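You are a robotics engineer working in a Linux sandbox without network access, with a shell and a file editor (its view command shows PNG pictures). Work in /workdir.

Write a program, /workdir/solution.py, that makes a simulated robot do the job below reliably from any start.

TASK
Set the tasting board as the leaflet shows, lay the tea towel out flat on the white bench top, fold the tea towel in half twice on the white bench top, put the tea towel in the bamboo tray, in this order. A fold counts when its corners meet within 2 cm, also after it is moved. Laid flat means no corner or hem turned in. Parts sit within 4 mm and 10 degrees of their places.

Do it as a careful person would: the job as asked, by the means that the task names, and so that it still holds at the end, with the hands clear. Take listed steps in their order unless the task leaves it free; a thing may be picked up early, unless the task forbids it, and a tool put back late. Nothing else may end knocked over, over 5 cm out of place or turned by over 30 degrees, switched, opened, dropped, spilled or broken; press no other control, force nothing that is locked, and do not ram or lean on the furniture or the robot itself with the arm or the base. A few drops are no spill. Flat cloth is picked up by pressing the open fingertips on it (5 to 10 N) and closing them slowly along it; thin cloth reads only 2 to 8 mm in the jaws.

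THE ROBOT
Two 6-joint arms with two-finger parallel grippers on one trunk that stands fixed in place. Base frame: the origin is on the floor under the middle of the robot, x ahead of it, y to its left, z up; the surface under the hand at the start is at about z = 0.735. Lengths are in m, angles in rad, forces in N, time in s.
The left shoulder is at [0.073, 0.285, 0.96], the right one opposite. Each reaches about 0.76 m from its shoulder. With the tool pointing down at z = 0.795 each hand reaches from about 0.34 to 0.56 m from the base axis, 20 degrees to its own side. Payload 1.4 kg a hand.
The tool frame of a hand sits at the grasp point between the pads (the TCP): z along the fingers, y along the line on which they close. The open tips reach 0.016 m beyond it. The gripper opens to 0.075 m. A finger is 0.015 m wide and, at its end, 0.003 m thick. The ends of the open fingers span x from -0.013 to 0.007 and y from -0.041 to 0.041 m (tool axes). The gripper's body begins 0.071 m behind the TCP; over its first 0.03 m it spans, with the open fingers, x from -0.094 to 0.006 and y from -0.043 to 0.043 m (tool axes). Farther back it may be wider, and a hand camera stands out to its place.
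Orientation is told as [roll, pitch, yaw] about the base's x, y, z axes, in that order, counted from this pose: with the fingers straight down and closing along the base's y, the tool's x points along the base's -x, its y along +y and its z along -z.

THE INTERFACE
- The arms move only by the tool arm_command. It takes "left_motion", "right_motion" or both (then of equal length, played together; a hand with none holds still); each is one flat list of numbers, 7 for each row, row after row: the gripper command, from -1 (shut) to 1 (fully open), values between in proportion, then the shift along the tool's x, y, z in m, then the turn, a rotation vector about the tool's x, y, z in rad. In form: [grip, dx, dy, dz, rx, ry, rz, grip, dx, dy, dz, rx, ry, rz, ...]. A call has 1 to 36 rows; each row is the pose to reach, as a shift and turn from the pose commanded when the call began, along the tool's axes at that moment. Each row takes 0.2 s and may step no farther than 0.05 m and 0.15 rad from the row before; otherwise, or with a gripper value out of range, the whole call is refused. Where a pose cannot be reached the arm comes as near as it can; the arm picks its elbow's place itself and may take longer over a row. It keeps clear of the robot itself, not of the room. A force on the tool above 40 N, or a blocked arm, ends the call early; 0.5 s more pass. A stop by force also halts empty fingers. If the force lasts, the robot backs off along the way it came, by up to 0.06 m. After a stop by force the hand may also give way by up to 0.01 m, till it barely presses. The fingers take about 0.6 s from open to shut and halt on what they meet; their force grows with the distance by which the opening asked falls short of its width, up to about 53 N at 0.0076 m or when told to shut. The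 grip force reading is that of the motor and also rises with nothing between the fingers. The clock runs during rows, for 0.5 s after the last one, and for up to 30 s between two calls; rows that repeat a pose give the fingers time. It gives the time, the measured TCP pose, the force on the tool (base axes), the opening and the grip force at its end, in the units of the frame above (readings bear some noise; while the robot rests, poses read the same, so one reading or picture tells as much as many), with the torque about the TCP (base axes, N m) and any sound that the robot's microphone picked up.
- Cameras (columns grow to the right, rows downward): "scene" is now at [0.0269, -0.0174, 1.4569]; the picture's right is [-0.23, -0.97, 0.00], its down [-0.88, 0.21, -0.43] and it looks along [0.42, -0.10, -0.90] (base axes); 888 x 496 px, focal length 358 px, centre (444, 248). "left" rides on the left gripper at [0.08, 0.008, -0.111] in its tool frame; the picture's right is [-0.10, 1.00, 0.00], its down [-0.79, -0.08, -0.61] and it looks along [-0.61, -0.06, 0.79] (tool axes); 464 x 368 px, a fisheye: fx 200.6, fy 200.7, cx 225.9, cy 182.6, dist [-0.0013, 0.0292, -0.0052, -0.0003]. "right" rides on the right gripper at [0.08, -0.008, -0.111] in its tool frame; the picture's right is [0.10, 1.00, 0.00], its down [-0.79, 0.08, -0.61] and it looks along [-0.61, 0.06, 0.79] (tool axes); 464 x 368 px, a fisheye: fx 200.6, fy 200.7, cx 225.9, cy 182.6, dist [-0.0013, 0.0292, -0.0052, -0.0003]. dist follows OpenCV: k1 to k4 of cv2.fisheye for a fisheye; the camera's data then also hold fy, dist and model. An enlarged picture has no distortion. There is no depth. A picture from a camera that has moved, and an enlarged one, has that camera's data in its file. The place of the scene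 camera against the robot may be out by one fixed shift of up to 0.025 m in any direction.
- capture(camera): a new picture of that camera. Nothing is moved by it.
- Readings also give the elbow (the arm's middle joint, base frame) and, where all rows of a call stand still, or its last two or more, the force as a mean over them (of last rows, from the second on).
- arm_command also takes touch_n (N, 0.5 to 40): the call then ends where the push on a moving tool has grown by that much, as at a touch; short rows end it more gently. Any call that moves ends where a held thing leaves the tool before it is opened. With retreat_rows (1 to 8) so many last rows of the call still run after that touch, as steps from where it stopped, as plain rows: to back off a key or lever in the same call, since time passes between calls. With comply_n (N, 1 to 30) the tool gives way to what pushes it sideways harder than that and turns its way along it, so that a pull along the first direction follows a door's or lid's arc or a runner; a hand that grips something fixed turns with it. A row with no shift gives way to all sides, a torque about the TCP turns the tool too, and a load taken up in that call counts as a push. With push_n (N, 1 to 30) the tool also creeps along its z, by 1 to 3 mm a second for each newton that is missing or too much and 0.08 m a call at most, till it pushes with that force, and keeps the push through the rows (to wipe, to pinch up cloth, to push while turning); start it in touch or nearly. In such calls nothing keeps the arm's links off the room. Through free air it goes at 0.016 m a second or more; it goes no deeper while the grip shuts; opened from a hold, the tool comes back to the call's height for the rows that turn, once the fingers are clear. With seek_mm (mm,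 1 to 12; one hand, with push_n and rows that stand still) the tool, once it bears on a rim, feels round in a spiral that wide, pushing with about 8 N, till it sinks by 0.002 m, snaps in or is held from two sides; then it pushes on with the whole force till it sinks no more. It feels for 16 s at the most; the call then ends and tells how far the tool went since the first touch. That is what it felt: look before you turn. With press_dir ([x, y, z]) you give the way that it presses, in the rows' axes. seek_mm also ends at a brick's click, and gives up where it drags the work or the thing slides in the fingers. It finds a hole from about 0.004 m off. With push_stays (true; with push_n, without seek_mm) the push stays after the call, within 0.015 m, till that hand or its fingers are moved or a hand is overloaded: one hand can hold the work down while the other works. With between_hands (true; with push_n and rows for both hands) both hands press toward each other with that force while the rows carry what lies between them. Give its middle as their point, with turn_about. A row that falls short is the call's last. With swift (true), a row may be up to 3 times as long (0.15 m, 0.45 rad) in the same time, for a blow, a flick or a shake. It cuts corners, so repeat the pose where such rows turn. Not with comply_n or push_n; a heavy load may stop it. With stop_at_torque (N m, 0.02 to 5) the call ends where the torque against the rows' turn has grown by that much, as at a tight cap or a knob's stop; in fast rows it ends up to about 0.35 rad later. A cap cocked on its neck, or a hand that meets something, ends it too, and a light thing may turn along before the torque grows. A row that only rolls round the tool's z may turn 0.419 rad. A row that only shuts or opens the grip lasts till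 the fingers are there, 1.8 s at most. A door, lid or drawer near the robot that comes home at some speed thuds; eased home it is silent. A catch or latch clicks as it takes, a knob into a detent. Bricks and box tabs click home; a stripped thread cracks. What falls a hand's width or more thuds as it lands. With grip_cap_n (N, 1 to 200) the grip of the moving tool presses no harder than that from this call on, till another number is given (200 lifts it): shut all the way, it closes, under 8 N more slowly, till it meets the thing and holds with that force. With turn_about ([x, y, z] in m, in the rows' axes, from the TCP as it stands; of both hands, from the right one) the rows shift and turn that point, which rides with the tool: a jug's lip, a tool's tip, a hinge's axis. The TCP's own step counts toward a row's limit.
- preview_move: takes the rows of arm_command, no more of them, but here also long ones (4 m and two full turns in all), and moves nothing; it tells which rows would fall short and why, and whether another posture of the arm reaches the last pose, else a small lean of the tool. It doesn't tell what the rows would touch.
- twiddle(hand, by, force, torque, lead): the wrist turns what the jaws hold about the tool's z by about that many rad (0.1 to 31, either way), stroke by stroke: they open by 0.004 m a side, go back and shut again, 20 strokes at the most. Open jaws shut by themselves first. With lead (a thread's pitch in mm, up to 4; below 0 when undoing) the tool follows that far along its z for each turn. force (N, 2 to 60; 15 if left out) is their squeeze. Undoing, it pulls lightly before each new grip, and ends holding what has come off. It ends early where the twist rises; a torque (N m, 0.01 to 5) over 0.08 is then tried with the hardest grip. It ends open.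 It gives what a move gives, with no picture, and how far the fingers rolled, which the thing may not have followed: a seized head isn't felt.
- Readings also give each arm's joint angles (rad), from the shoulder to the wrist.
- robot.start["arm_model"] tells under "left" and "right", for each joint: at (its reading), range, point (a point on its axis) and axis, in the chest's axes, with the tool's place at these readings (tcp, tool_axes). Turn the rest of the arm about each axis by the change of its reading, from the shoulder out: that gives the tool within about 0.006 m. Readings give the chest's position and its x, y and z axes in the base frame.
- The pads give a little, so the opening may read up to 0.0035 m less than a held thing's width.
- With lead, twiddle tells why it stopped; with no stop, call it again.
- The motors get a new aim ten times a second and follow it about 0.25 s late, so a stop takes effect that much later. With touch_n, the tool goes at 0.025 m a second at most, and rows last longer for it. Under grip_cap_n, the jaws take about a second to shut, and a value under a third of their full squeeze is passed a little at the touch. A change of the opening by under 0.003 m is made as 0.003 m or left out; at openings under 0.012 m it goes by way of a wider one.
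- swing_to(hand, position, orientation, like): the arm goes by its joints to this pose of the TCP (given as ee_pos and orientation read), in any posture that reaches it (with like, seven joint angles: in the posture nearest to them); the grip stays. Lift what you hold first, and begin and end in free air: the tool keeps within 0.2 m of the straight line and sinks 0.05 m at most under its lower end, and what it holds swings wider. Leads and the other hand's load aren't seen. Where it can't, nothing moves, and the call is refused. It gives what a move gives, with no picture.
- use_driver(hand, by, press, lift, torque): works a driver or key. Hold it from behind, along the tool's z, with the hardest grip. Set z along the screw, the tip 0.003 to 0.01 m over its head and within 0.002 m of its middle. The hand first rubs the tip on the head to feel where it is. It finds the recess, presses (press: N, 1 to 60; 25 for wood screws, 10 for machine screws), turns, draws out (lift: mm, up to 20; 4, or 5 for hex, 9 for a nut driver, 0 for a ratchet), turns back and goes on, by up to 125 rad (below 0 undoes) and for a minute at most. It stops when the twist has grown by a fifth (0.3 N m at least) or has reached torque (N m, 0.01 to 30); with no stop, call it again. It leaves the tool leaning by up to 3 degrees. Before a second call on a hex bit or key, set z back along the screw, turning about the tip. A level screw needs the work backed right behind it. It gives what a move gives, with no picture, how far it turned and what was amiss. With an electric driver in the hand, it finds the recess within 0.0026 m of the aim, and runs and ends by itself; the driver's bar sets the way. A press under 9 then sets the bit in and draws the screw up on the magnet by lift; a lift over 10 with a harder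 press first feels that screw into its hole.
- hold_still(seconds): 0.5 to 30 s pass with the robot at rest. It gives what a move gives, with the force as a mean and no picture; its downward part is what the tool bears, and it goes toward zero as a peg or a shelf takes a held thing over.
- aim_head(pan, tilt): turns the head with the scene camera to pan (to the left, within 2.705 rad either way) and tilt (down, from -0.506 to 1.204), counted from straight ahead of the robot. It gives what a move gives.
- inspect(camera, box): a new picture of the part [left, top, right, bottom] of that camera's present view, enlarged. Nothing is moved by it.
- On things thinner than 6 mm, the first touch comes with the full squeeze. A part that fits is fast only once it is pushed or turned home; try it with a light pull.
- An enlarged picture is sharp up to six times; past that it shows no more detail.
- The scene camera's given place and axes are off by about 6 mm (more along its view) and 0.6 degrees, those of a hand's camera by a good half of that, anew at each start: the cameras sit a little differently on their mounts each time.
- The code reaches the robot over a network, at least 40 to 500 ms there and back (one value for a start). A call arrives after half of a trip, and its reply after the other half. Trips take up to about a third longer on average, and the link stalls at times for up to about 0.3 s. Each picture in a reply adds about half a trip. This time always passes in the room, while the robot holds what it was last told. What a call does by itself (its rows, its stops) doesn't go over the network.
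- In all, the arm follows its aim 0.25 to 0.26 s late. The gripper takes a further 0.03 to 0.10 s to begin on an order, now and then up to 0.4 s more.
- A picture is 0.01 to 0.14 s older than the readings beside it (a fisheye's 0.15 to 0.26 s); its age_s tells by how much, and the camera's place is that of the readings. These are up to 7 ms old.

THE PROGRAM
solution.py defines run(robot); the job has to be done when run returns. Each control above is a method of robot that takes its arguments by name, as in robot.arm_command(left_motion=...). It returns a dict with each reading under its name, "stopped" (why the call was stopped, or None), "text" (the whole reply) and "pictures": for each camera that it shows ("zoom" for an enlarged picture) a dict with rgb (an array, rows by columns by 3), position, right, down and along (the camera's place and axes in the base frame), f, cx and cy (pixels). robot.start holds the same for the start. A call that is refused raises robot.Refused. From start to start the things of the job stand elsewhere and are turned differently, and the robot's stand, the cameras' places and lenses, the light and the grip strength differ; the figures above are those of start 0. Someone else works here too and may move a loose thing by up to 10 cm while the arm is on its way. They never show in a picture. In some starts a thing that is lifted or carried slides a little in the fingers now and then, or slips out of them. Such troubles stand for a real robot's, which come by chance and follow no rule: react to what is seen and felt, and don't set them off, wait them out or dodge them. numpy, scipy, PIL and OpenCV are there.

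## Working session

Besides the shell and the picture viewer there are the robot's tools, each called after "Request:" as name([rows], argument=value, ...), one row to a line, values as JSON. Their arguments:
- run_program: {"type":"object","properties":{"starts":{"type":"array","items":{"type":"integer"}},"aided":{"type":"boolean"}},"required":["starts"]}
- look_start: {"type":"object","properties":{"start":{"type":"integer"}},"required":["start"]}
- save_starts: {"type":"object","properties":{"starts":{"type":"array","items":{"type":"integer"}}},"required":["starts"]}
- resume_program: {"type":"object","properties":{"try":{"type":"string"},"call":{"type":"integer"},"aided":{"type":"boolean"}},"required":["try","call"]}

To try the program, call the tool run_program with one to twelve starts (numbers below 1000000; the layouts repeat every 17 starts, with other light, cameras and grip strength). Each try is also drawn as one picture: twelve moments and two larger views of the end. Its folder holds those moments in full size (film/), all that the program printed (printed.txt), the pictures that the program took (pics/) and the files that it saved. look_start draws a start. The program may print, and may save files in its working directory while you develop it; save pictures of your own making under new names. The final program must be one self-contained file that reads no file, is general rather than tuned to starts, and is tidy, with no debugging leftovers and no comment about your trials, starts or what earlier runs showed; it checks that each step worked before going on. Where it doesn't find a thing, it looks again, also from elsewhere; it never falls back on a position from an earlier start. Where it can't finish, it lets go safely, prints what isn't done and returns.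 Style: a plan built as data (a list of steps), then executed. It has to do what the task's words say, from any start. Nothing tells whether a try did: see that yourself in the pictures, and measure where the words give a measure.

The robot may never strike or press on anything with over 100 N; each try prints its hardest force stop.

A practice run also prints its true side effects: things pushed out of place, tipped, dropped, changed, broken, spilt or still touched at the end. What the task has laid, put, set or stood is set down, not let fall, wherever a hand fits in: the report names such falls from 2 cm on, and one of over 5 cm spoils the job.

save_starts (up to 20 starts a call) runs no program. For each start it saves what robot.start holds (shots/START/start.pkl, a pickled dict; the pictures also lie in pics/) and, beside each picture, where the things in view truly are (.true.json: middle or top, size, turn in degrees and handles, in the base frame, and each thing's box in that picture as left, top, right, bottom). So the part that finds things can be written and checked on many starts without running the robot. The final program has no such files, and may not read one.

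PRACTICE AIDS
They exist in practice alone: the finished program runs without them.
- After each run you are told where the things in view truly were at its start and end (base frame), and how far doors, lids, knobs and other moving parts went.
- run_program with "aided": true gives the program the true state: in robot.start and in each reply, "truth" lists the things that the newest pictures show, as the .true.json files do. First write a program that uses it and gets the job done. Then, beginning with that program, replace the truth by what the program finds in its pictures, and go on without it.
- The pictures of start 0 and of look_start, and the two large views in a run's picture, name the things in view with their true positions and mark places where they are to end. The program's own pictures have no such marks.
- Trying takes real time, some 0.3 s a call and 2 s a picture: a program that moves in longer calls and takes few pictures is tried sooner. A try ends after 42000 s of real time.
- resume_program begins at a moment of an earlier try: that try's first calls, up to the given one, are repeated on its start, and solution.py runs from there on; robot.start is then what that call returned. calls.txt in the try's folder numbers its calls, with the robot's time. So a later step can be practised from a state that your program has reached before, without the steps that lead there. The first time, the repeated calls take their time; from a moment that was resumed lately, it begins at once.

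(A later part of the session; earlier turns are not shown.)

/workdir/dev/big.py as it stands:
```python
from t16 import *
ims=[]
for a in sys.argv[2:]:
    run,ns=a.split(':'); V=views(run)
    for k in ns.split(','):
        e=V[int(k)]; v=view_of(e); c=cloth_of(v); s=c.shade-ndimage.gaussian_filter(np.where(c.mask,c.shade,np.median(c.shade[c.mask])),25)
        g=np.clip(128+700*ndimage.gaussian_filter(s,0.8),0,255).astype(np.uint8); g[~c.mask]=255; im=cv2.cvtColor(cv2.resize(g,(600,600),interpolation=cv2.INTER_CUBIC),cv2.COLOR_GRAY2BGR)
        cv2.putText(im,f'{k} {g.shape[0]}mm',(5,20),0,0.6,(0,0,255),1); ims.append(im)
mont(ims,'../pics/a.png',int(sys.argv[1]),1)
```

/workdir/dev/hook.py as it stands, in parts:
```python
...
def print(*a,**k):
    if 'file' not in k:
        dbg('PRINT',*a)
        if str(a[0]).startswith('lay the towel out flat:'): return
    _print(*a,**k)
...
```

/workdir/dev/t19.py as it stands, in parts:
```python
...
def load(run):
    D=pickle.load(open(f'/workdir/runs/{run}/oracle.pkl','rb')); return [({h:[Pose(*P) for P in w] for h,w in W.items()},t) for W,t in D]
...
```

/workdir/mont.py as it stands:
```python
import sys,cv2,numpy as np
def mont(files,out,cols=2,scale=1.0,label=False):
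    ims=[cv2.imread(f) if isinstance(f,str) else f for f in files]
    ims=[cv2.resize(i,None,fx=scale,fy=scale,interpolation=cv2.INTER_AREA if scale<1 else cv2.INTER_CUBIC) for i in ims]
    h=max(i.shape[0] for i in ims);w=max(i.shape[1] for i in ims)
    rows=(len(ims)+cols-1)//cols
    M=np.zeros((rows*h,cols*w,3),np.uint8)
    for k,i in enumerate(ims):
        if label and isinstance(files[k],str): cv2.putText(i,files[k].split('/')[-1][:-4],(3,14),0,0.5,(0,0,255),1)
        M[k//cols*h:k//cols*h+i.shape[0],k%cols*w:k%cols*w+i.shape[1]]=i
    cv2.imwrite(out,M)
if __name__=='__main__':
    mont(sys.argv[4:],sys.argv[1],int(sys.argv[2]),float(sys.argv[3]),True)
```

```bash
cd /workdir/dev; ls ../runs | grep 018; for s in 190 198; do echo == $s; awk '/STEP fold the towel in half$/{p=1} p' ../runs/018_start$s*/dbg.txt | cut -c1-260; done
```

```text
018_start188
018_start189
018_start190
018_start191
018_start192
018_start193
018_start194
018_start197
018_start198
018_start200
018_start201
018_start202
== 190
 622  940.6 STEP fold the towel in half
 624  940.6 survey [ 0.561 -0.256  0.751] -96.8256 ['teapot', 'lid', 'cup 1', 'cup 2', 'cup 3']
 625  940.6 TRUE look 0.98 0.746 [[285, -49, 737], [564, -79, 736], [610, 201, 739], [330, 222, 736]]
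 625  940.6 lay plan 0.1512 [0.475 0.064 0.735] 0.0 [ 0.99  -0.139 -0.   ]
 629  955.4 cloth seen right [ 7.645  3.056 -1.059] [ 0.166 -0.293  0.317] 0.8533
 631  957.0 cloth seen left [ 5.808 -2.22  -4.521] [ 0.026 -0.392 -1.42 ] 0.8901
 634  960.6 cloth seen right [-0.552 -1.921 -2.472] [-0.388 -0.225 -0.341] 0.8053
 634  960.6 pressed right -3.1511 [-3.992  1.483  2.299] [1.0, 3.0, 11.2]
 636  962.2 cloth seen left [-4.917  2.234 -0.748] [-0.199 -0.152 -0.059] 0.7173
 636  962.2 pressed left -3.4195 [ 1.059 -1.557  0.736] [1.1, 0.0, 12.6]
 636  962.2 TRUE pressed 0.97 0.746 [[285, -49, 737], [564, -79, 736], [610, 201, 738], [331, 222, 736]] ('l', [474, 214, 737], 54.0) ('r', [430, -58, 738], 53.5)
 638  972.1 TRUE shut 0.85 0.751 [[309, -58, 738], [540, -81, 736], [599, 198, 738], [354, 220, 736]] ('l', [479, 213, 736], 2.8) ('r', [432, -59, 738], 3.4)
 639  973.3 TRUE lifted 0.85 0.76 [[307, -59, 737], [537, -82, 736], [593, 198, 738], [345, 214, 736]] ('l', [472, 212, 749], 2.8) ('r', [428, -63, 746], 3.4)
 640  975.6 TRUE hung 0.13 0.891 [[441, -77, 758], [444, -58, 766], [468, 217, 744], [458, 199, 754]] ('l', [471, 214, 879], 2.8) ('r', [432, -62, 878], 3.4)
 642  976.9 pic 0
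 644  978.5 pic 0
 647  986.1 TRUE laid 0.45 0.76 [[356, -79, 736], [365, -63, 739], [353, 216, 736], [349, 207, 736]] ('l', [487, 202, 745], 2.8) ('r', [452, -77, 745], 3.4)
 649  987.3 pic 0
 651  988.9 pic 0
 653  992.2 TRUE opened 0.47 0.759 [[372, -86, 736], [381, -71, 738], [353, 208, 736], [351, 199, 736]] ('l', [514, 196, 745], 23.8) ('r', [482, -81, 744], 23.8)
 657 1001.9 survey [ 0.561 -0.256  0.751] -96.8322 ['teapot', 'lid', 'cup 1', 'cup 2', 'cup 3']
 658 1001.9 TRUE look 0.47 0.76 [[372, -86, 736], [381, -71, 739], [353, 208, 736], [350, 199, 736]]
 658 1001.9 FOLD1 [0.13  0.296 0.16  0.289] [0.153 0.299 0.153 0.299] [0.015 0.    0.004 0.01 ]
 658 1001.9 PRINT fold_once True 0.47 [  9  18 272 280 286 295]
 658 1001.9 STEP fold the towel in half again
 660 1001.9 survey [ 0.561 -0.256  0.751] -96.8267 ['teapot', 'lid', 'cup 1', 'cup 2', 'cup 3']
 661 1001.9 TRUE look 0.47 0.76 [[372, -86, 736], [381, -71, 739], [353, 208, 736], [350, 199, 736]]
 661 1001.9 lay plan 0.2175 [0.455 0.072 0.735] 45.0 [ 0.675 -0.738  0.   ]
 665 1014.5 cloth seen left [ 1.747 -2.874  4.271] [-0.038 -0.079  1.375] 0.8243
 668 1018.4 cloth seen left [-0.268 -2.454  2.05 ] [ 0.308 -0.548  0.066] 0.7617
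 668 1018.4 pressed left 3.0629 [-3.41   2.405 -0.929] [-0.3, 0.7, 14.1]
 668 1018.4 TRUE pressed 0.47 0.76 [[372, -86, 736], [381, -71, 739], [352, 205, 736], [350, 196, 736]] ('l', [421, 65, 735], 70.6)
 670 1025.1 TRUE shut 0.36 0.766 [[372, -62, 737], [381, -48, 740], [366, 178, 736], [364, 164, 738]] ('l', [422, 65, 735], 3.4)
 671 1026.4 TRUE lifted 0.36 0.773 [[369, -60, 737], [378, -46, 740], [368, 183, 736], [365, 169, 738]] ('l', [418, 68, 746], 3.4)
 672 1028.8 TRUE hung 0.1 0.897 [[377, 38, 742], [385, 42, 753], [365, 79, 748], [365, 78, 772]] ('l', [422, 63, 868], 3.4)
 674 1030.0 pic 0
 677 1037.4 TRUE laid 0.21 0.775 [[343, 118, 736], [359, 135, 736], [324, 126, 736], [335, 110, 739]] ('l', [449, 76, 744], 3.4)
 679 1038.6 pic 0
 681 1042.1 TRUE opened 0.25 0.772 [[351, 103, 736], [367, 120, 736], [331, 110, 736], [342, 97, 738]] ('l', [471, 47, 744], 23.8)
 685 1049.8 survey [ 0.561 -0.256  0.751] -96.8284 ['teapot', 'lid', 'cup 1', 'cup 2', 'cup 3']
 686 1049.8 TRUE look 0.25 0.772 [[351, 103, 736], [367, 120, 736], [331, 110, 736], [342, 97, 738]]
 686 1049.8 FOLD2 [0.162 0.144 0.138 0.161] [0.157 0.16  0.157 0.16 ] [0.003 0.006 0.003 0.007]
 686 1049.8 PRINT fold_again True 0.25 [11 17 21 23 34 37]
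 686 1049.8 STEP put the towel in the tray
 688 1049.8 survey [ 0.561 -0.256  0.751] -96.8277 ['teapot', 'lid', 'cup 1', 'cup 2', 'cup 3']
 689 1049.8 TRUE look 0.25 0.772 [[351, 103, 736], [367, 120, 736], [331, 110, 736], [342, 97, 738]]
 693 1061.8 cloth seen left [0.096 1.779 1.729] [-0.031 -0.05  -0.72 ] 0.8106
 696 1065.2 cloth seen left [1.356 3.622 0.59 ] [ 0.203  0.051 -0.363] 0.6087
 696 1065.2 pressed left 5.1125 [-5.973 -2.783  2.118] [0.2, -3.3, 13.3]
 699 1069.1 cloth seen left [-2.385  1.496 -0.203] [-0.025  0.015  0.408] 0.5776
 699 1069.1 pressed left 0.8818 [-3.189  1.431  3.103] [2.1, -3.3, 15.7]
 699 1069.1 TRUE pressed 0.27 0.757 [[348, 107, 736], [364, 124, 736], [328, 114, 736], [336, 97, 736]] ('l', [475, 47, 739], 69.7)
 701 1078.7 TRUE shut 0.21 0.768 [[351, 96, 736], [368, 115, 736], [333, 101, 736], [349, 78, 736]] ('l', [479, 51, 739], 4.2)
 702 1080.1 TRUE lifted 0.22 0.775 [[346, 100, 736], [362, 119, 736], [327, 106, 736], [342, 81, 736]] ('l', [475, 54, 750], 3.9)
 703 1083.0 TRUE hung 0.12 0.942 [[409, 52, 812], [436, 75, 805], [418, 86, 779], [415, 65, 833]] ('l', [478, 48, 925], 3.9)
 705 1084.2 pic 0
 708 1094.3 TRUE laid 0.23 0.778 [[403, 338, 740], [371, 374, 740], [350, 383, 760], [401, 352, 742]] ('l', [532, 389, 751], 3.6)
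 710 1095.5 pic 0
 712 1098.7 TRUE opened 0.25 0.778 [[402, 338, 740], [369, 372, 740], [349, 381, 761], [400, 352, 742]] ('l', [529, 390, 752], 70.3)
 716 1105.2 survey [ 0.561 -0.256  0.751] -96.8256 ['teapot', 'lid', 'cup 1', 'cup 2', 'cup 3']
 717 1105.2 TRUE look 0.26 0.779 [[402, 338, 740], [369, 372, 740], [349, 381, 761], [400, 352, 742]]
 717 1105.2 PRINT put_in_tray True 0.26 [14 30 37 47 62 71]
 717 1105.2 STEP take the hands clear
== 198
 670 1037.3 STEP fold the towel in half
 672 1037.3 survey [ 0.563 -0.288  0.751] 74.3379 ['teapot', 'lid', 'cup 1', 'cup 2', 'cup 3']
 673 1037.3 TRUE look 0.98 0.748 [[597, -120, 736], [311, -110, 736], [315, 183, 737], [599, 165, 736]]
 673 1037.3 lay plan 0.1912 [0.465 0.025 0.735] 0.0 [ 1.    -0.004 -0.   ]
 677 1053.3 cloth seen right [ 2.543  6.392 -5.133] [-0.099 -0.202  0.268] 0.9219
 679 1055.3 cloth seen left [ 4.85  -8.125 -3.553] [-0.242 -0.333 -0.981] 0.8466
 682 1059.4 cloth seen right [-1.474 -0.274 -2.823] [-0.393 -0.281 -0.188] 0.9583
 682 1059.4 pressed right -2.6242 [1.424 1.604 2.728] [1.7, 1.0, 10.3]
 684 1061.5 cloth seen left [-0.15   1.399 -2.019] [ 0.688 -0.217 -0.398] 0.7566
 684 1061.5 pressed left -2.9115 [-0.67  -0.281  1.94 ] [-2.0, 0.8, 9.4]
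 684 1061.5 TRUE pressed 0.98 0.748 [[597, -120, 736], [311, -110, 736], [315, 183, 737], [599, 165, 736]] ('l', [457, 164, 738], 54.3) ('r', [458, -110, 739], 54.6)
 686 1066.9 TRUE shut 0.84 0.762 [[573, -124, 736], [328, -108, 736], [338, 185, 736], [580, 169, 736]] ('l', [462, 163, 738], 2.3) ('r', [459, -111, 739], 2.3)
 687 1068.4 TRUE lifted 0.83 0.766 [[568, -125, 736], [326, -108, 736], [338, 184, 736], [578, 167, 736]] ('l', [462, 163, 750], 2.1) ('r', [457, -112, 750], 2.3)
 688 1070.9 TRUE hung 0.11 0.898 [[459, -120, 763], [459, -110, 752], [470, 180, 751], [470, 165, 766]] ('l', [457, 164, 885], 2.1) ('r', [457, -113, 886], 2.3)
 690 1072.3 pic 0
 692 1074.2 pic 0
 695 1082.8 TRUE laid 0.51 0.766 [[361, -121, 736], [330, -109, 736], [340, 184, 736], [369, 174, 738]] ('l', [467, 164, 753], 2.1) ('r', [466, -114, 752], 2.3)
 697 1084.1 pic 0
 699 1086.1 pic 0
 701 1089.9 TRUE opened 0.53 0.762 [[376, -124, 736], [351, -115, 736], [340, 178, 736], [369, 171, 739]] ('l', [501, 163, 754], 24.2) ('r', [499, -113, 754], 24.4)
 705 1099.8 survey [ 0.563 -0.288  0.751] 74.3348 ['teapot', 'lid', 'cup 1', 'cup 2', 'cup 3']
 706 1099.8 TRUE look 0.54 0.761 [[376, -124, 736], [351, -116, 736], [340, 178, 736], [369, 170, 739]]
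 706 1099.8 FOLD1 [0.302 0.154 0.294 0.163] [0.301 0.165 0.301 0.165] [0.005 0.009 0.002 0.001]
 706 1099.8 PRINT fold_once True 0.54 [ 26  30 287 294 294 304]
 706 1099.8 STEP fold the towel in half again
 708 1099.8 survey [ 0.563 -0.288  0.751] 74.335 ['teapot', 'lid', 'cup 1', 'cup 2', 'cup 3']
 709 1099.8 TRUE look 0.54 0.761 [[376, -124, 736], [351, -116, 736], [340, 178, 736], [369, 170, 739]]
 709 1099.8 lay plan 0.2442 [0.391 0.013 0.735] 0.0 [ 0.03 -1.   -0.  ]
 713 1113.4 cloth seen left [-6.23  -0.793  1.129] [-0.625  0.343  0.918] 0.8352
 716 1117.3 cloth seen left [-0.235  0.677 -2.176] [-0.032  0.155  0.03 ] 0.8178
 716 1117.3 pressed left -2.2912 [ 0.926 -1.126  2.878] [-2.0, 3.2, 15.3]
 716 1117.3 TRUE pressed 0.54 0.76 [[376, -124, 736], [351, -116, 736], [340, 177, 736], [369, 171, 739]] ('l', [424, 24, 739], 59.8)
 718 1122.9 TRUE shut 0.47 0.76 [[376, -106, 736], [355, -97, 736], [344, 155, 736], [369, 149, 739]] ('l', [425, 20, 738], 8.1)
 719 1124.4 TRUE lifted 0.47 0.765 [[374, -108, 736], [353, -96, 736], [342, 159, 736], [368, 154, 739]] ('l', [424, 21, 751], 7.8)
 720 1126.9 TRUE hung 0.11 0.893 [[395, -1, 736], [367, 7, 745], [363, 64, 736], [395, 48, 736]] ('l', [422, 28, 874], 7.8)
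 722 1128.3 pic 0
 725 1136.5 TRUE laid 0.26 0.783 [[372, 106, 736], [325, 130, 736], [326, 156, 736], [396, 113, 736]] ('l', [391, 14, 752], 7.8)
 727 1138.0 pic 0
 729 1141.7 TRUE opened 0.27 0.779 [[372, 105, 736], [325, 129, 736], [324, 154, 736], [396, 112, 736]] ('l', [392, -21, 753], 24.4)
 733 1149.8 survey [ 0.563 -0.288  0.751] 74.3458 ['teapot', 'lid', 'cup 1', 'cup 2', 'cup 3']
 734 1149.8 TRUE look 0.27 0.779 [[372, 105, 736], [325, 129, 736], [324, 154, 736], [396, 112, 736]]
 734 1149.8 FOLD2 [0.164 0.155 0.143 0.176] [0.16  0.175 0.16  0.175] [0.006 0.011 0.01  0.011]
 734 1149.8 PRINT fold_again True 0.27 [25 25 53 69 73 83]
 734 1149.8 STEP put the towel in the tray
 736 1149.8 survey [ 0.563 -0.288  0.751] 74.3399 ['teapot', 'lid', 'cup 1', 'cup 2', 'cup 3']
 737 1149.8 TRUE look 0.27 0.779 [[372, 105, 736], [325, 129, 736], [324, 154, 736], [396, 112, 736]]
 741 1165.0 cloth seen left [6.856 1.574 1.484] [-0.113 -0.007 -0.704] 0.7343
 744 1169.4 cloth seen left [-0.725  1.366 -0.335] [-0.13   0.049 -0.744] 0.7368
 744 1169.4 pressed left -0.3982 [ 1.631 -0.277  3.336] [-0.5, -2.3, 12.0]
 744 1169.4 TRUE pressed 0.27 0.769 [[373, 103, 736], [326, 129, 736], [325, 153, 736], [397, 110, 736]] ('l', [388, 10, 739], 59.8)
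 746 1179.6 TRUE shut 0.23 0.77 [[374, 97, 736], [322, 110, 736], [313, 126, 736], [397, 105, 736]] ('l', [395, 11, 739], 3.4)
 747 1181.1 TRUE lifted 0.23 0.774 [[375, 97, 736], [322, 113, 736], [313, 129, 736], [398, 106, 736]] ('l', [395, 14, 750], 3.4)
 748 1184.0 TRUE hung 0.14 0.94 [[383, 76, 782], [340, 31, 835], [321, 32, 835], [376, 92, 786]] ('l', [387, 11, 927], 3.4)
 750 1185.4 pic 0
 753 1196.8 TRUE laid 0.25 0.778 [[473, 452, 748], [408, 369, 740], [389, 373, 740], [477, 455, 760]] ('l', [474, 267, 751], 3.4)
 755 1198.2 pic 0
 761 1221.4 survey [ 0.563 -0.288  0.751] 74.3339 ['teapot', 'lid', 'cup 1', 'cup 2', 'cup 3']
 762 1221.4 TRUE look 0.28 0.772 [[474, 451, 751], [414, 366, 740], [391, 380, 740], [477, 453, 759]]
 762 1221.4 PRINT put_in_tray True 0.28 [  9  27 105 109 110 114]
 762 1221.4 STEP take the hands clear
```

```bash
cd /workdir/dev; python3 big.py 4 018_start190:625,658,686,717 018_start198:673,706,734,762 2>&1 | tail -3; cat t16.py | head -60; cat lib.py
```

```text
from lib import *
def cloth_of(v):
    px=np.argwhere(blobs(opened(is_cloth(v),2),100)[0])[::20,::-1]
    return Cloth(v,v.on_level(px,BENCH_Z))
def draw(c,C=None,label='',size=380,view=None):
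    im=np.clip(c.chart.draw(view,view.rgb)[...,::-1]*250,0,255).astype(np.uint8); n=im.shape[0]; k=size/n
    im=np.ascontiguousarray(cv2.resize(im,(size,size),interpolation=cv2.INTER_AREA if k<1 else cv2.INTER_LINEAR).transpose(1,0,2)[::-1,::-1])
    px=lambda p:(size-1-c.chart.cells(p)*k)[...,::-1]
    for q in c.corners():
        u=px(q.point).astype(int); col=(0,0,255) if q.trust>0.4 else (255,0,0)
        cv2.circle(im,tuple(u.tolist()),2,col,-1)
        if q.trust>0.08: cv2.putText(im,f'{q.trust*100:.0f}',(int(u[0])+4,int(u[1])-4),0,.45,col,1)
    if C is not None:
        for i,u in enumerate(px(np.array(C)).astype(int)): cv2.putText(im,'abcd'[i],(int(u[0])-4,int(u[1])+4),0,.5,(0,200,255),2)
    cv2.putText(im,label,(3,14),0,.45,(0,0,0),1); return im,px
def towel_truth(e):
    t=[x for x in e['truth'] or [] if x['name']=='tea towel' and 'own_corners' in x]; return t[0] if t else None
if __name__=='__main__':
    ims=[]
    for run in ['010_start2','010_start5','010_start16']:
        V=views(run); L=[int(l.split()[0]) for l in open(f'/workdir/runs/{run}/dbg.txt') if 'TRUE look' in l]
        for k in L[:2]:
            v=view_of(V[k]); ims.append(draw(cloth_of(v),towel_truth(V[k])['own_corners'],f'{run} {k}',310,v)[0])
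    for d in sorted(glob.glob('/workdir/runs/008_*')):
        L=pickle.load(open(d+'/log.pkl','rb')); w=L and View(L[0]['pic']).white
        for e in L[1:]:
            if e['cam']!='scene' and 'zoom' not in e['cam']: continue
            v=View(e['pic'],w)
            if is_cloth(v).mean()>0.15 and not is_cloth(v)[:,0].any():
                ims.append(draw(cloth_of(v),towel_truth(e)['own_corners'],d[-7:],310,v)[0]); break
    mont(ims,'../pics/a.png',5,1)
import glob as _g
def dbg(*a): print('   #',*[np.round(x,4) if isinstance(x,(float,np.ndarray,np.floating)) else x for x in a])
for _f in sorted(_g.glob('/workdir/src/*.py')):
    exec(compile(open(_f).read(),_f,'exec'))
import pickle,sys,glob
sys.path.insert(0,'/workdir')
from mont import mont
np.set_printoptions(precision=4,suppress=True,linewidth=170)
def bgr(v): return np.clip(v.rgb[...,::-1]*200,0,255).astype(np.uint8).copy()
def dots(im,uv,c=(0,0,255),r=1):
    for p in np.asarray(uv).reshape(-1,2):
        if np.all(np.abs(p)<5000): cv2.circle(im,(int(round(p[0]*16)),int(round(p[1]*16))),int(r*16),c,-1,cv2.LINE_AA,4)
    return im
def tr(e,name): return [t for t in e['truth'] if t['name']==name and 'centre' in t]
def views(run):
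    V=pickle.load(open(glob.glob(f'/workdir/runs/{run}')[0]+'/views.pkl','rb')); return {e['n']:e for e in V}
def view_of(e):
    p=dict(e['pic']); p['rgb']=cv2.imdecode(p['rgb'],-1); v=View(p,e['white']); v.pose=Pose(*e['pose']); return v
```

View /workdir/pics/a.png

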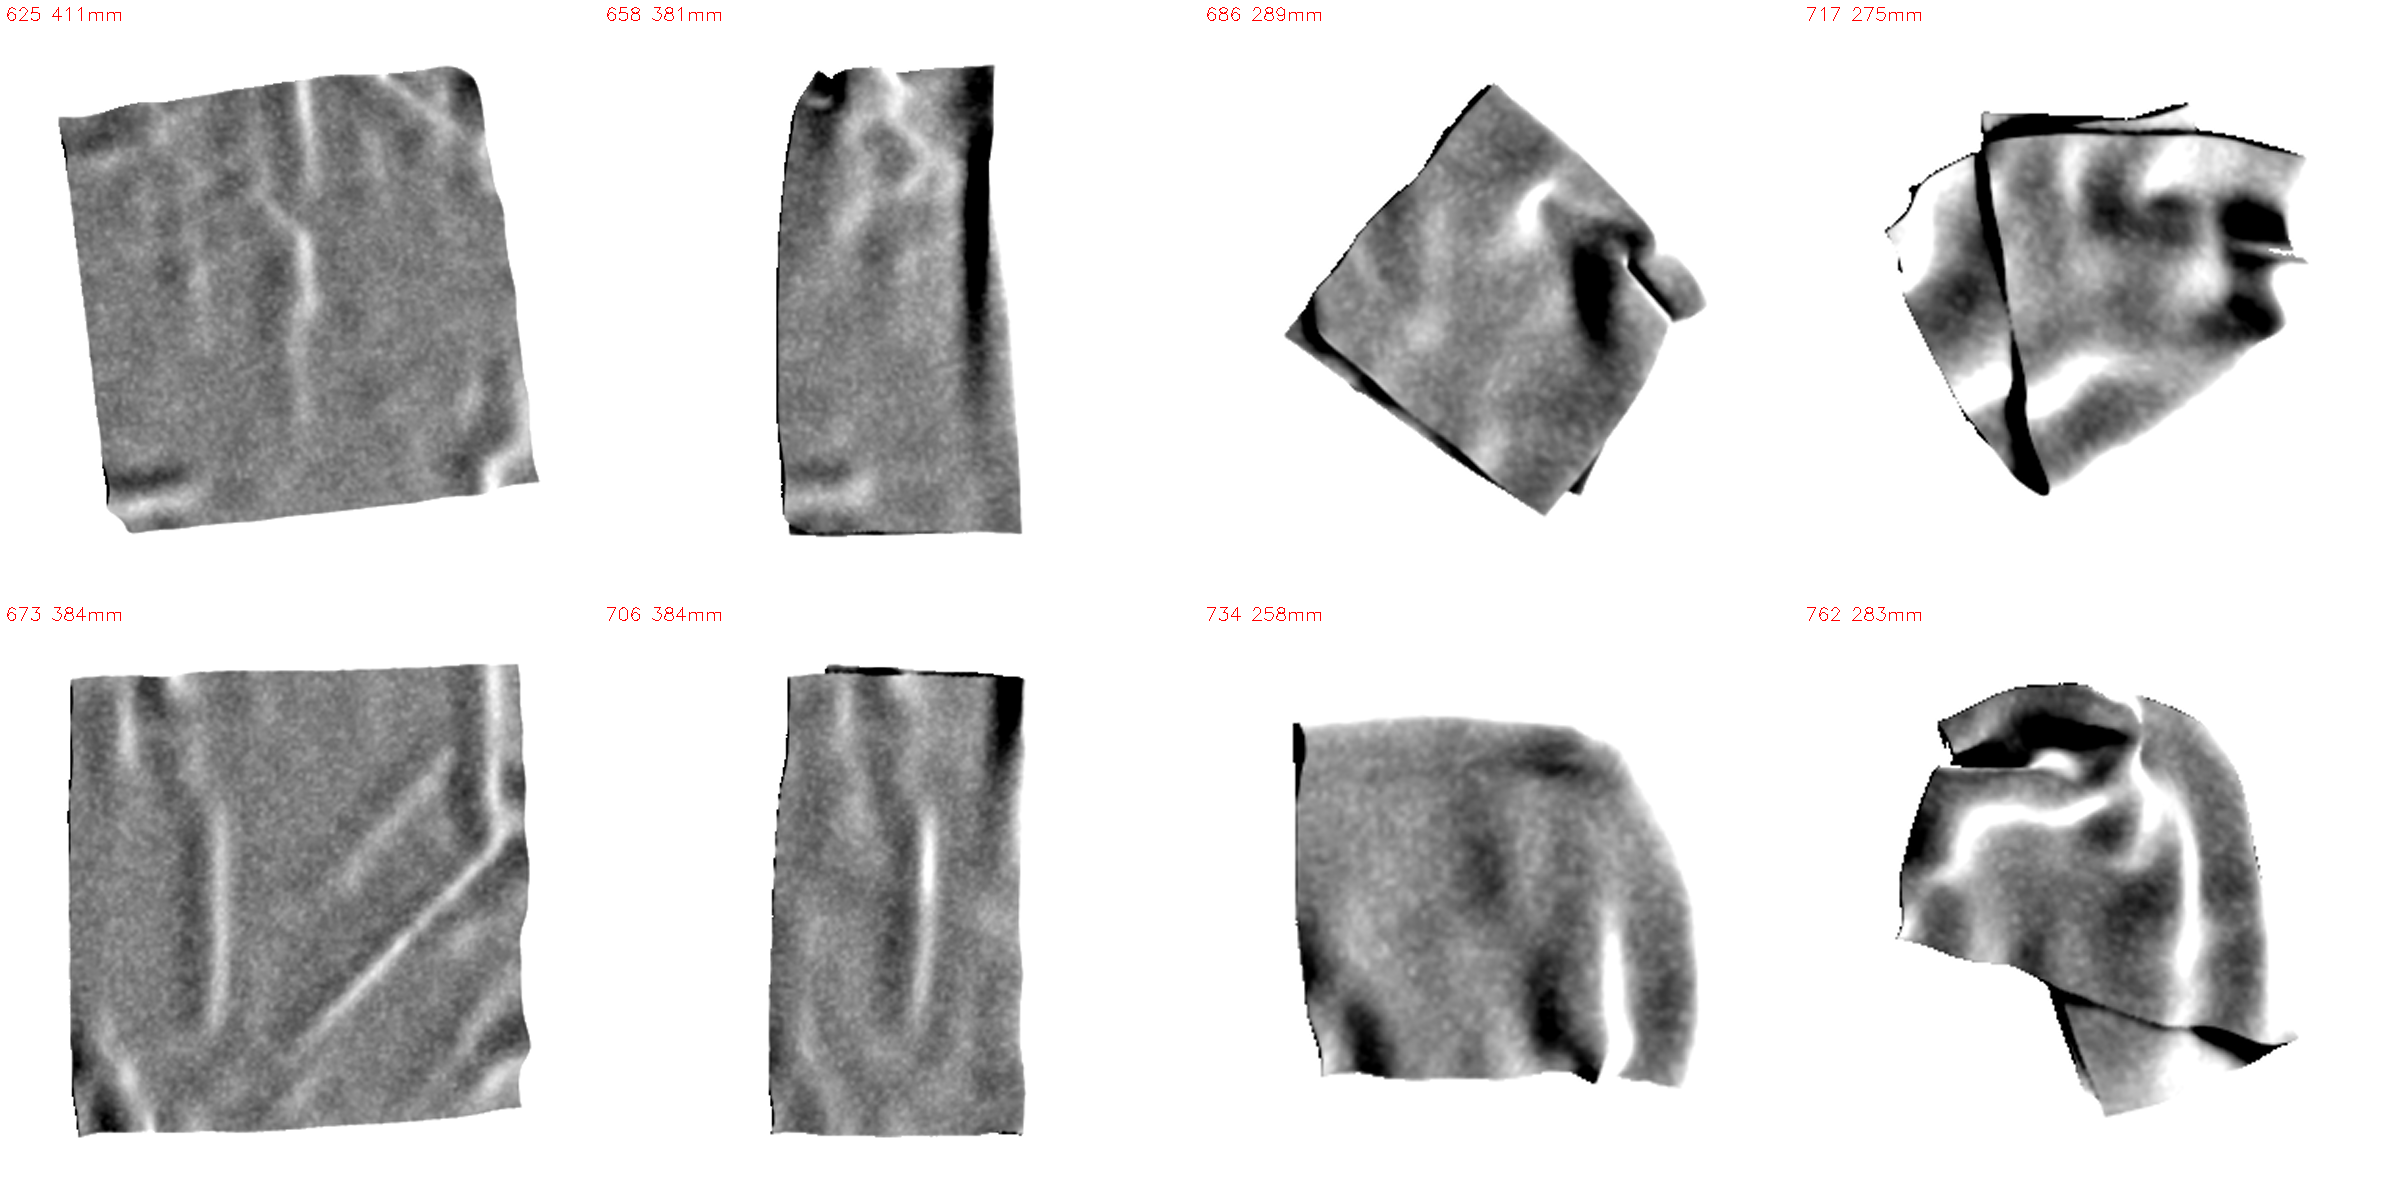

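```bash
cd /workdir/dev
for d in ../runs/01[4-8]_*; do awk -v d=$d '/TRUE look/ && $5>=0.97 && $5!="None" {print d, $1, $5, $6, $7,$8,$10,$11,$13,$14,$16,$17; n++; if(n>=2) exit}' $d/dbg.txt; done; head -5 ../runs/018_start198/calls.txt; sed -n '668,674p' ../runs/018_start198/calls.txt | cut -c1-150; cat build.py; python3 - <<'E'
import pickle,glob
for s in range(17):
    try:
        import json
        f=glob.glob(f'/workdir/shots/{s}/**/*scene*.true.json',recursive=True)[0]; T=json.load(open(f))
        T=T if isinstance(T,list) else T.get('things',T)
        print(s,[(t['name'][:6],[round(v,2) for v in (t.get('centre') or t.get('top') or [0])[:2]],t.get('turn_deg')) for t in T if any(k in t['name'] for k in ('tray','board','bench'))])
    except Exception as e: print(s,e)
E
```

```text
../runs/016_start181 555 0.97 0.748 [[321, 172, [328, -113, [620, -99, [594, 191,
../runs/016_start181 590 0.97 0.745 [[317, 174, [336, -110, [625, -91, [600, 190,
../runs/016_start183 622 0.97 0.753 [[308, 75, [594, 124, [644, -161, [376, -195,
../runs/016_start184 662 0.97 0.748 [[278, 152, [562, 141, [581, -133, [288, -142,
../runs/016_start184 692 0.98 0.745 [[275, 143, [559, 142, [572, -138, [285, -143,
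../runs/018_start190 511 0.98 0.747 [[293, -57, [563, -56, [616, 199, [325, 234,
../runs/018_start190 595 0.97 0.748 [[306, -72, [583, -81, [619, 200, [340, 203,
../runs/018_start193 833 0.98 0.748 [[603, -170, [327, -168, [320, 118, [600, 110,
../runs/018_start194 461 0.97 0.745 [[281, -204, [564, -192, [559, 98, [285, 72,
../runs/018_start198 670 0.98 0.748 [[597, -120, [311, -110, [315, 183, [599, 165,
../runs/018_start198 673 0.98 0.748 [[597, -120, [311, -110, [315, 183, [599, 165,
1 1.3 s aim_head
2 6.0 s arm_command
3 6.4 s capture
4 7.2 s inspect
5 8.6 s inspect
668 1008.3 s arm_command
669 1009.6 s arm_command
670 1012.2 s arm_command
671 1013.8 s arm_command
672 1018.7 s arm_command
673 1020.4 s arm_command
674 1022.9 s arm_command
"""build.py [final | extra.py ...]: joins src/ into solution.py"""
import sys,glob,re
src='\n\n'.join(open(f).read() for f in sorted(glob.glob('/workdir/src/*.py')))
if sys.argv[1:]==['final']:
    src=re.sub(r'(?m)^ *(else:\n *)?dbg\(.*\n(?= *\S|\n)',lambda m:'',src) if False else src
    src=re.sub(r'(?m)^( *)else:\n\1    dbg\(.*\n(?!\1    )','',src)
    src=re.sub(r'(?m)^ *dbg\(.*\n','',src)
else:
    src+='\n\n'+open('/workdir/dev/hook.py').read()+''.join('\n\n'+open(f).read() for f in sys.argv[1:])
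compile(src,'solution.py','exec')
open('/workdir/solution.py','w').write(src); print(len(src.splitlines()),'lines')

import ast as _ast, collections as _c
_t=_ast.parse(''.join(open(f).read()+'\n' for f in sorted(__import__('glob').glob('/workdir/src/*.py'))))
_n=[x.name for x in _t.body if isinstance(x,(_ast.FunctionDef,_ast.ClassDef))]+[t.id for x in _t.body if isinstance(x,_ast.Assign) for T in x.targets for t in _ast.walk(T) if isinstance(t,_ast.Name)]
_d=[k for k,v in _c.Counter(_n).items() if v>1]
assert not _d,('DUPLICATE NAMES',_d)
0 [('tastin', [0.43, -0.41], None), ('white ', [0.52, -0.11], None), ('bamboo', [0.36, 0.23], None), ('bamboo', [0.36, 0.23], None)]
1 [('tastin', [0.47, -0.36], None), ('white ', [0.52, -0.11], None), ('bamboo', [0.36, 0.23], None), ('bamboo', [0.36, 0.23], None)]
2 [('tastin', [0.58, -0.36], None), ('white ', [0.62, -0.01], None), ('bamboo', [0.46, 0.33], None), ('bamboo', [0.46, 0.33], None)]
3 [('tastin', [0.56, -0.26], None), ('white ', [0.62, 0.04], None), ('bamboo', [0.46, 0.38], None), ('bamboo', [0.46, 0.38], None)]
4 [('tastin', [0.51, -0.3], None), ('white ', [0.57, -0.01], None), ('bamboo', [0.41, 0.33], None), ('bamboo', [0.41, 0.33], None)]
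5 [('tastin', [0.45, -0.22], None), ('white ', [0.52, 0.09], None), ('bamboo', [0.36, 0.42], None), ('bamboo', [0.36, 0.42], None)]
6 [('tastin', [0.56, -0.32], None), ('white ', [0.62, -0.06], None), ('bamboo', [0.46, 0.28], None), ('bamboo', [0.46, 0.28], None)]
7 [('tastin', [0.46, -0.47], None), ('white ', [0.52, -0.06], None), ('bamboo', [0.36, 0.28], None), ('bamboo', [0.36, 0.28], None)]
8 [('tastin', [0.62, 0.11], None), ('white ', [0.45, 0.36], None), ('bamboo', [0.1, 0.48], None)]
9 [('tastin', [0.51, -0.42], None), ('white ', [0.57, -0.06], None), ('bamboo', [0.41, 0.28], None), ('bamboo', [0.41, 0.28], None)]
10 [('tastin', [0.48, -0.24], None), ('white ', [0.52, 0.04], None), ('bamboo', [0.36, 0.38], None), ('bamboo', [0.36, 0.38], None)]
11 [('tastin', [0.56, -0.28], None), ('white ', [0.62, -0.01], None), ('bamboo', [0.46, 0.33], None), ('bamboo', [0.46, 0.33], None)]
12 [('tastin', [0.47, -0.39], None), ('white ', [0.52, -0.06], None), ('bamboo', [0.36, 0.28], None), ('bamboo', [0.36, 0.28], None)]
13 [('tastin', [0.57, -0.41], None), ('white ', [0.62, -0.06], None), ('bamboo', [0.46, 0.28], None), ('bamboo', [0.46, 0.28], None)]
14 [('tastin', [0.51, -0.41], None), ('white ', [0.57, -0.01], None), ('bamboo', [0.41, 0.33], None), ('bamboo', [0.41, 0.33], None)]
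15 [('tastin', [0.5, -0.31], None), ('white ', [0.57, -0.01], None), ('bamboo', [0.41, 0.33], None), ('bamboo', [0.41, 0.33], None)]
16 [('tastin', [0.45, -0.4], None), ('white ', [0.57, -0.01], None), ('bamboo', [0.41, 0.33], None), ('bamboo', [0.41, 0.33], None)]
```

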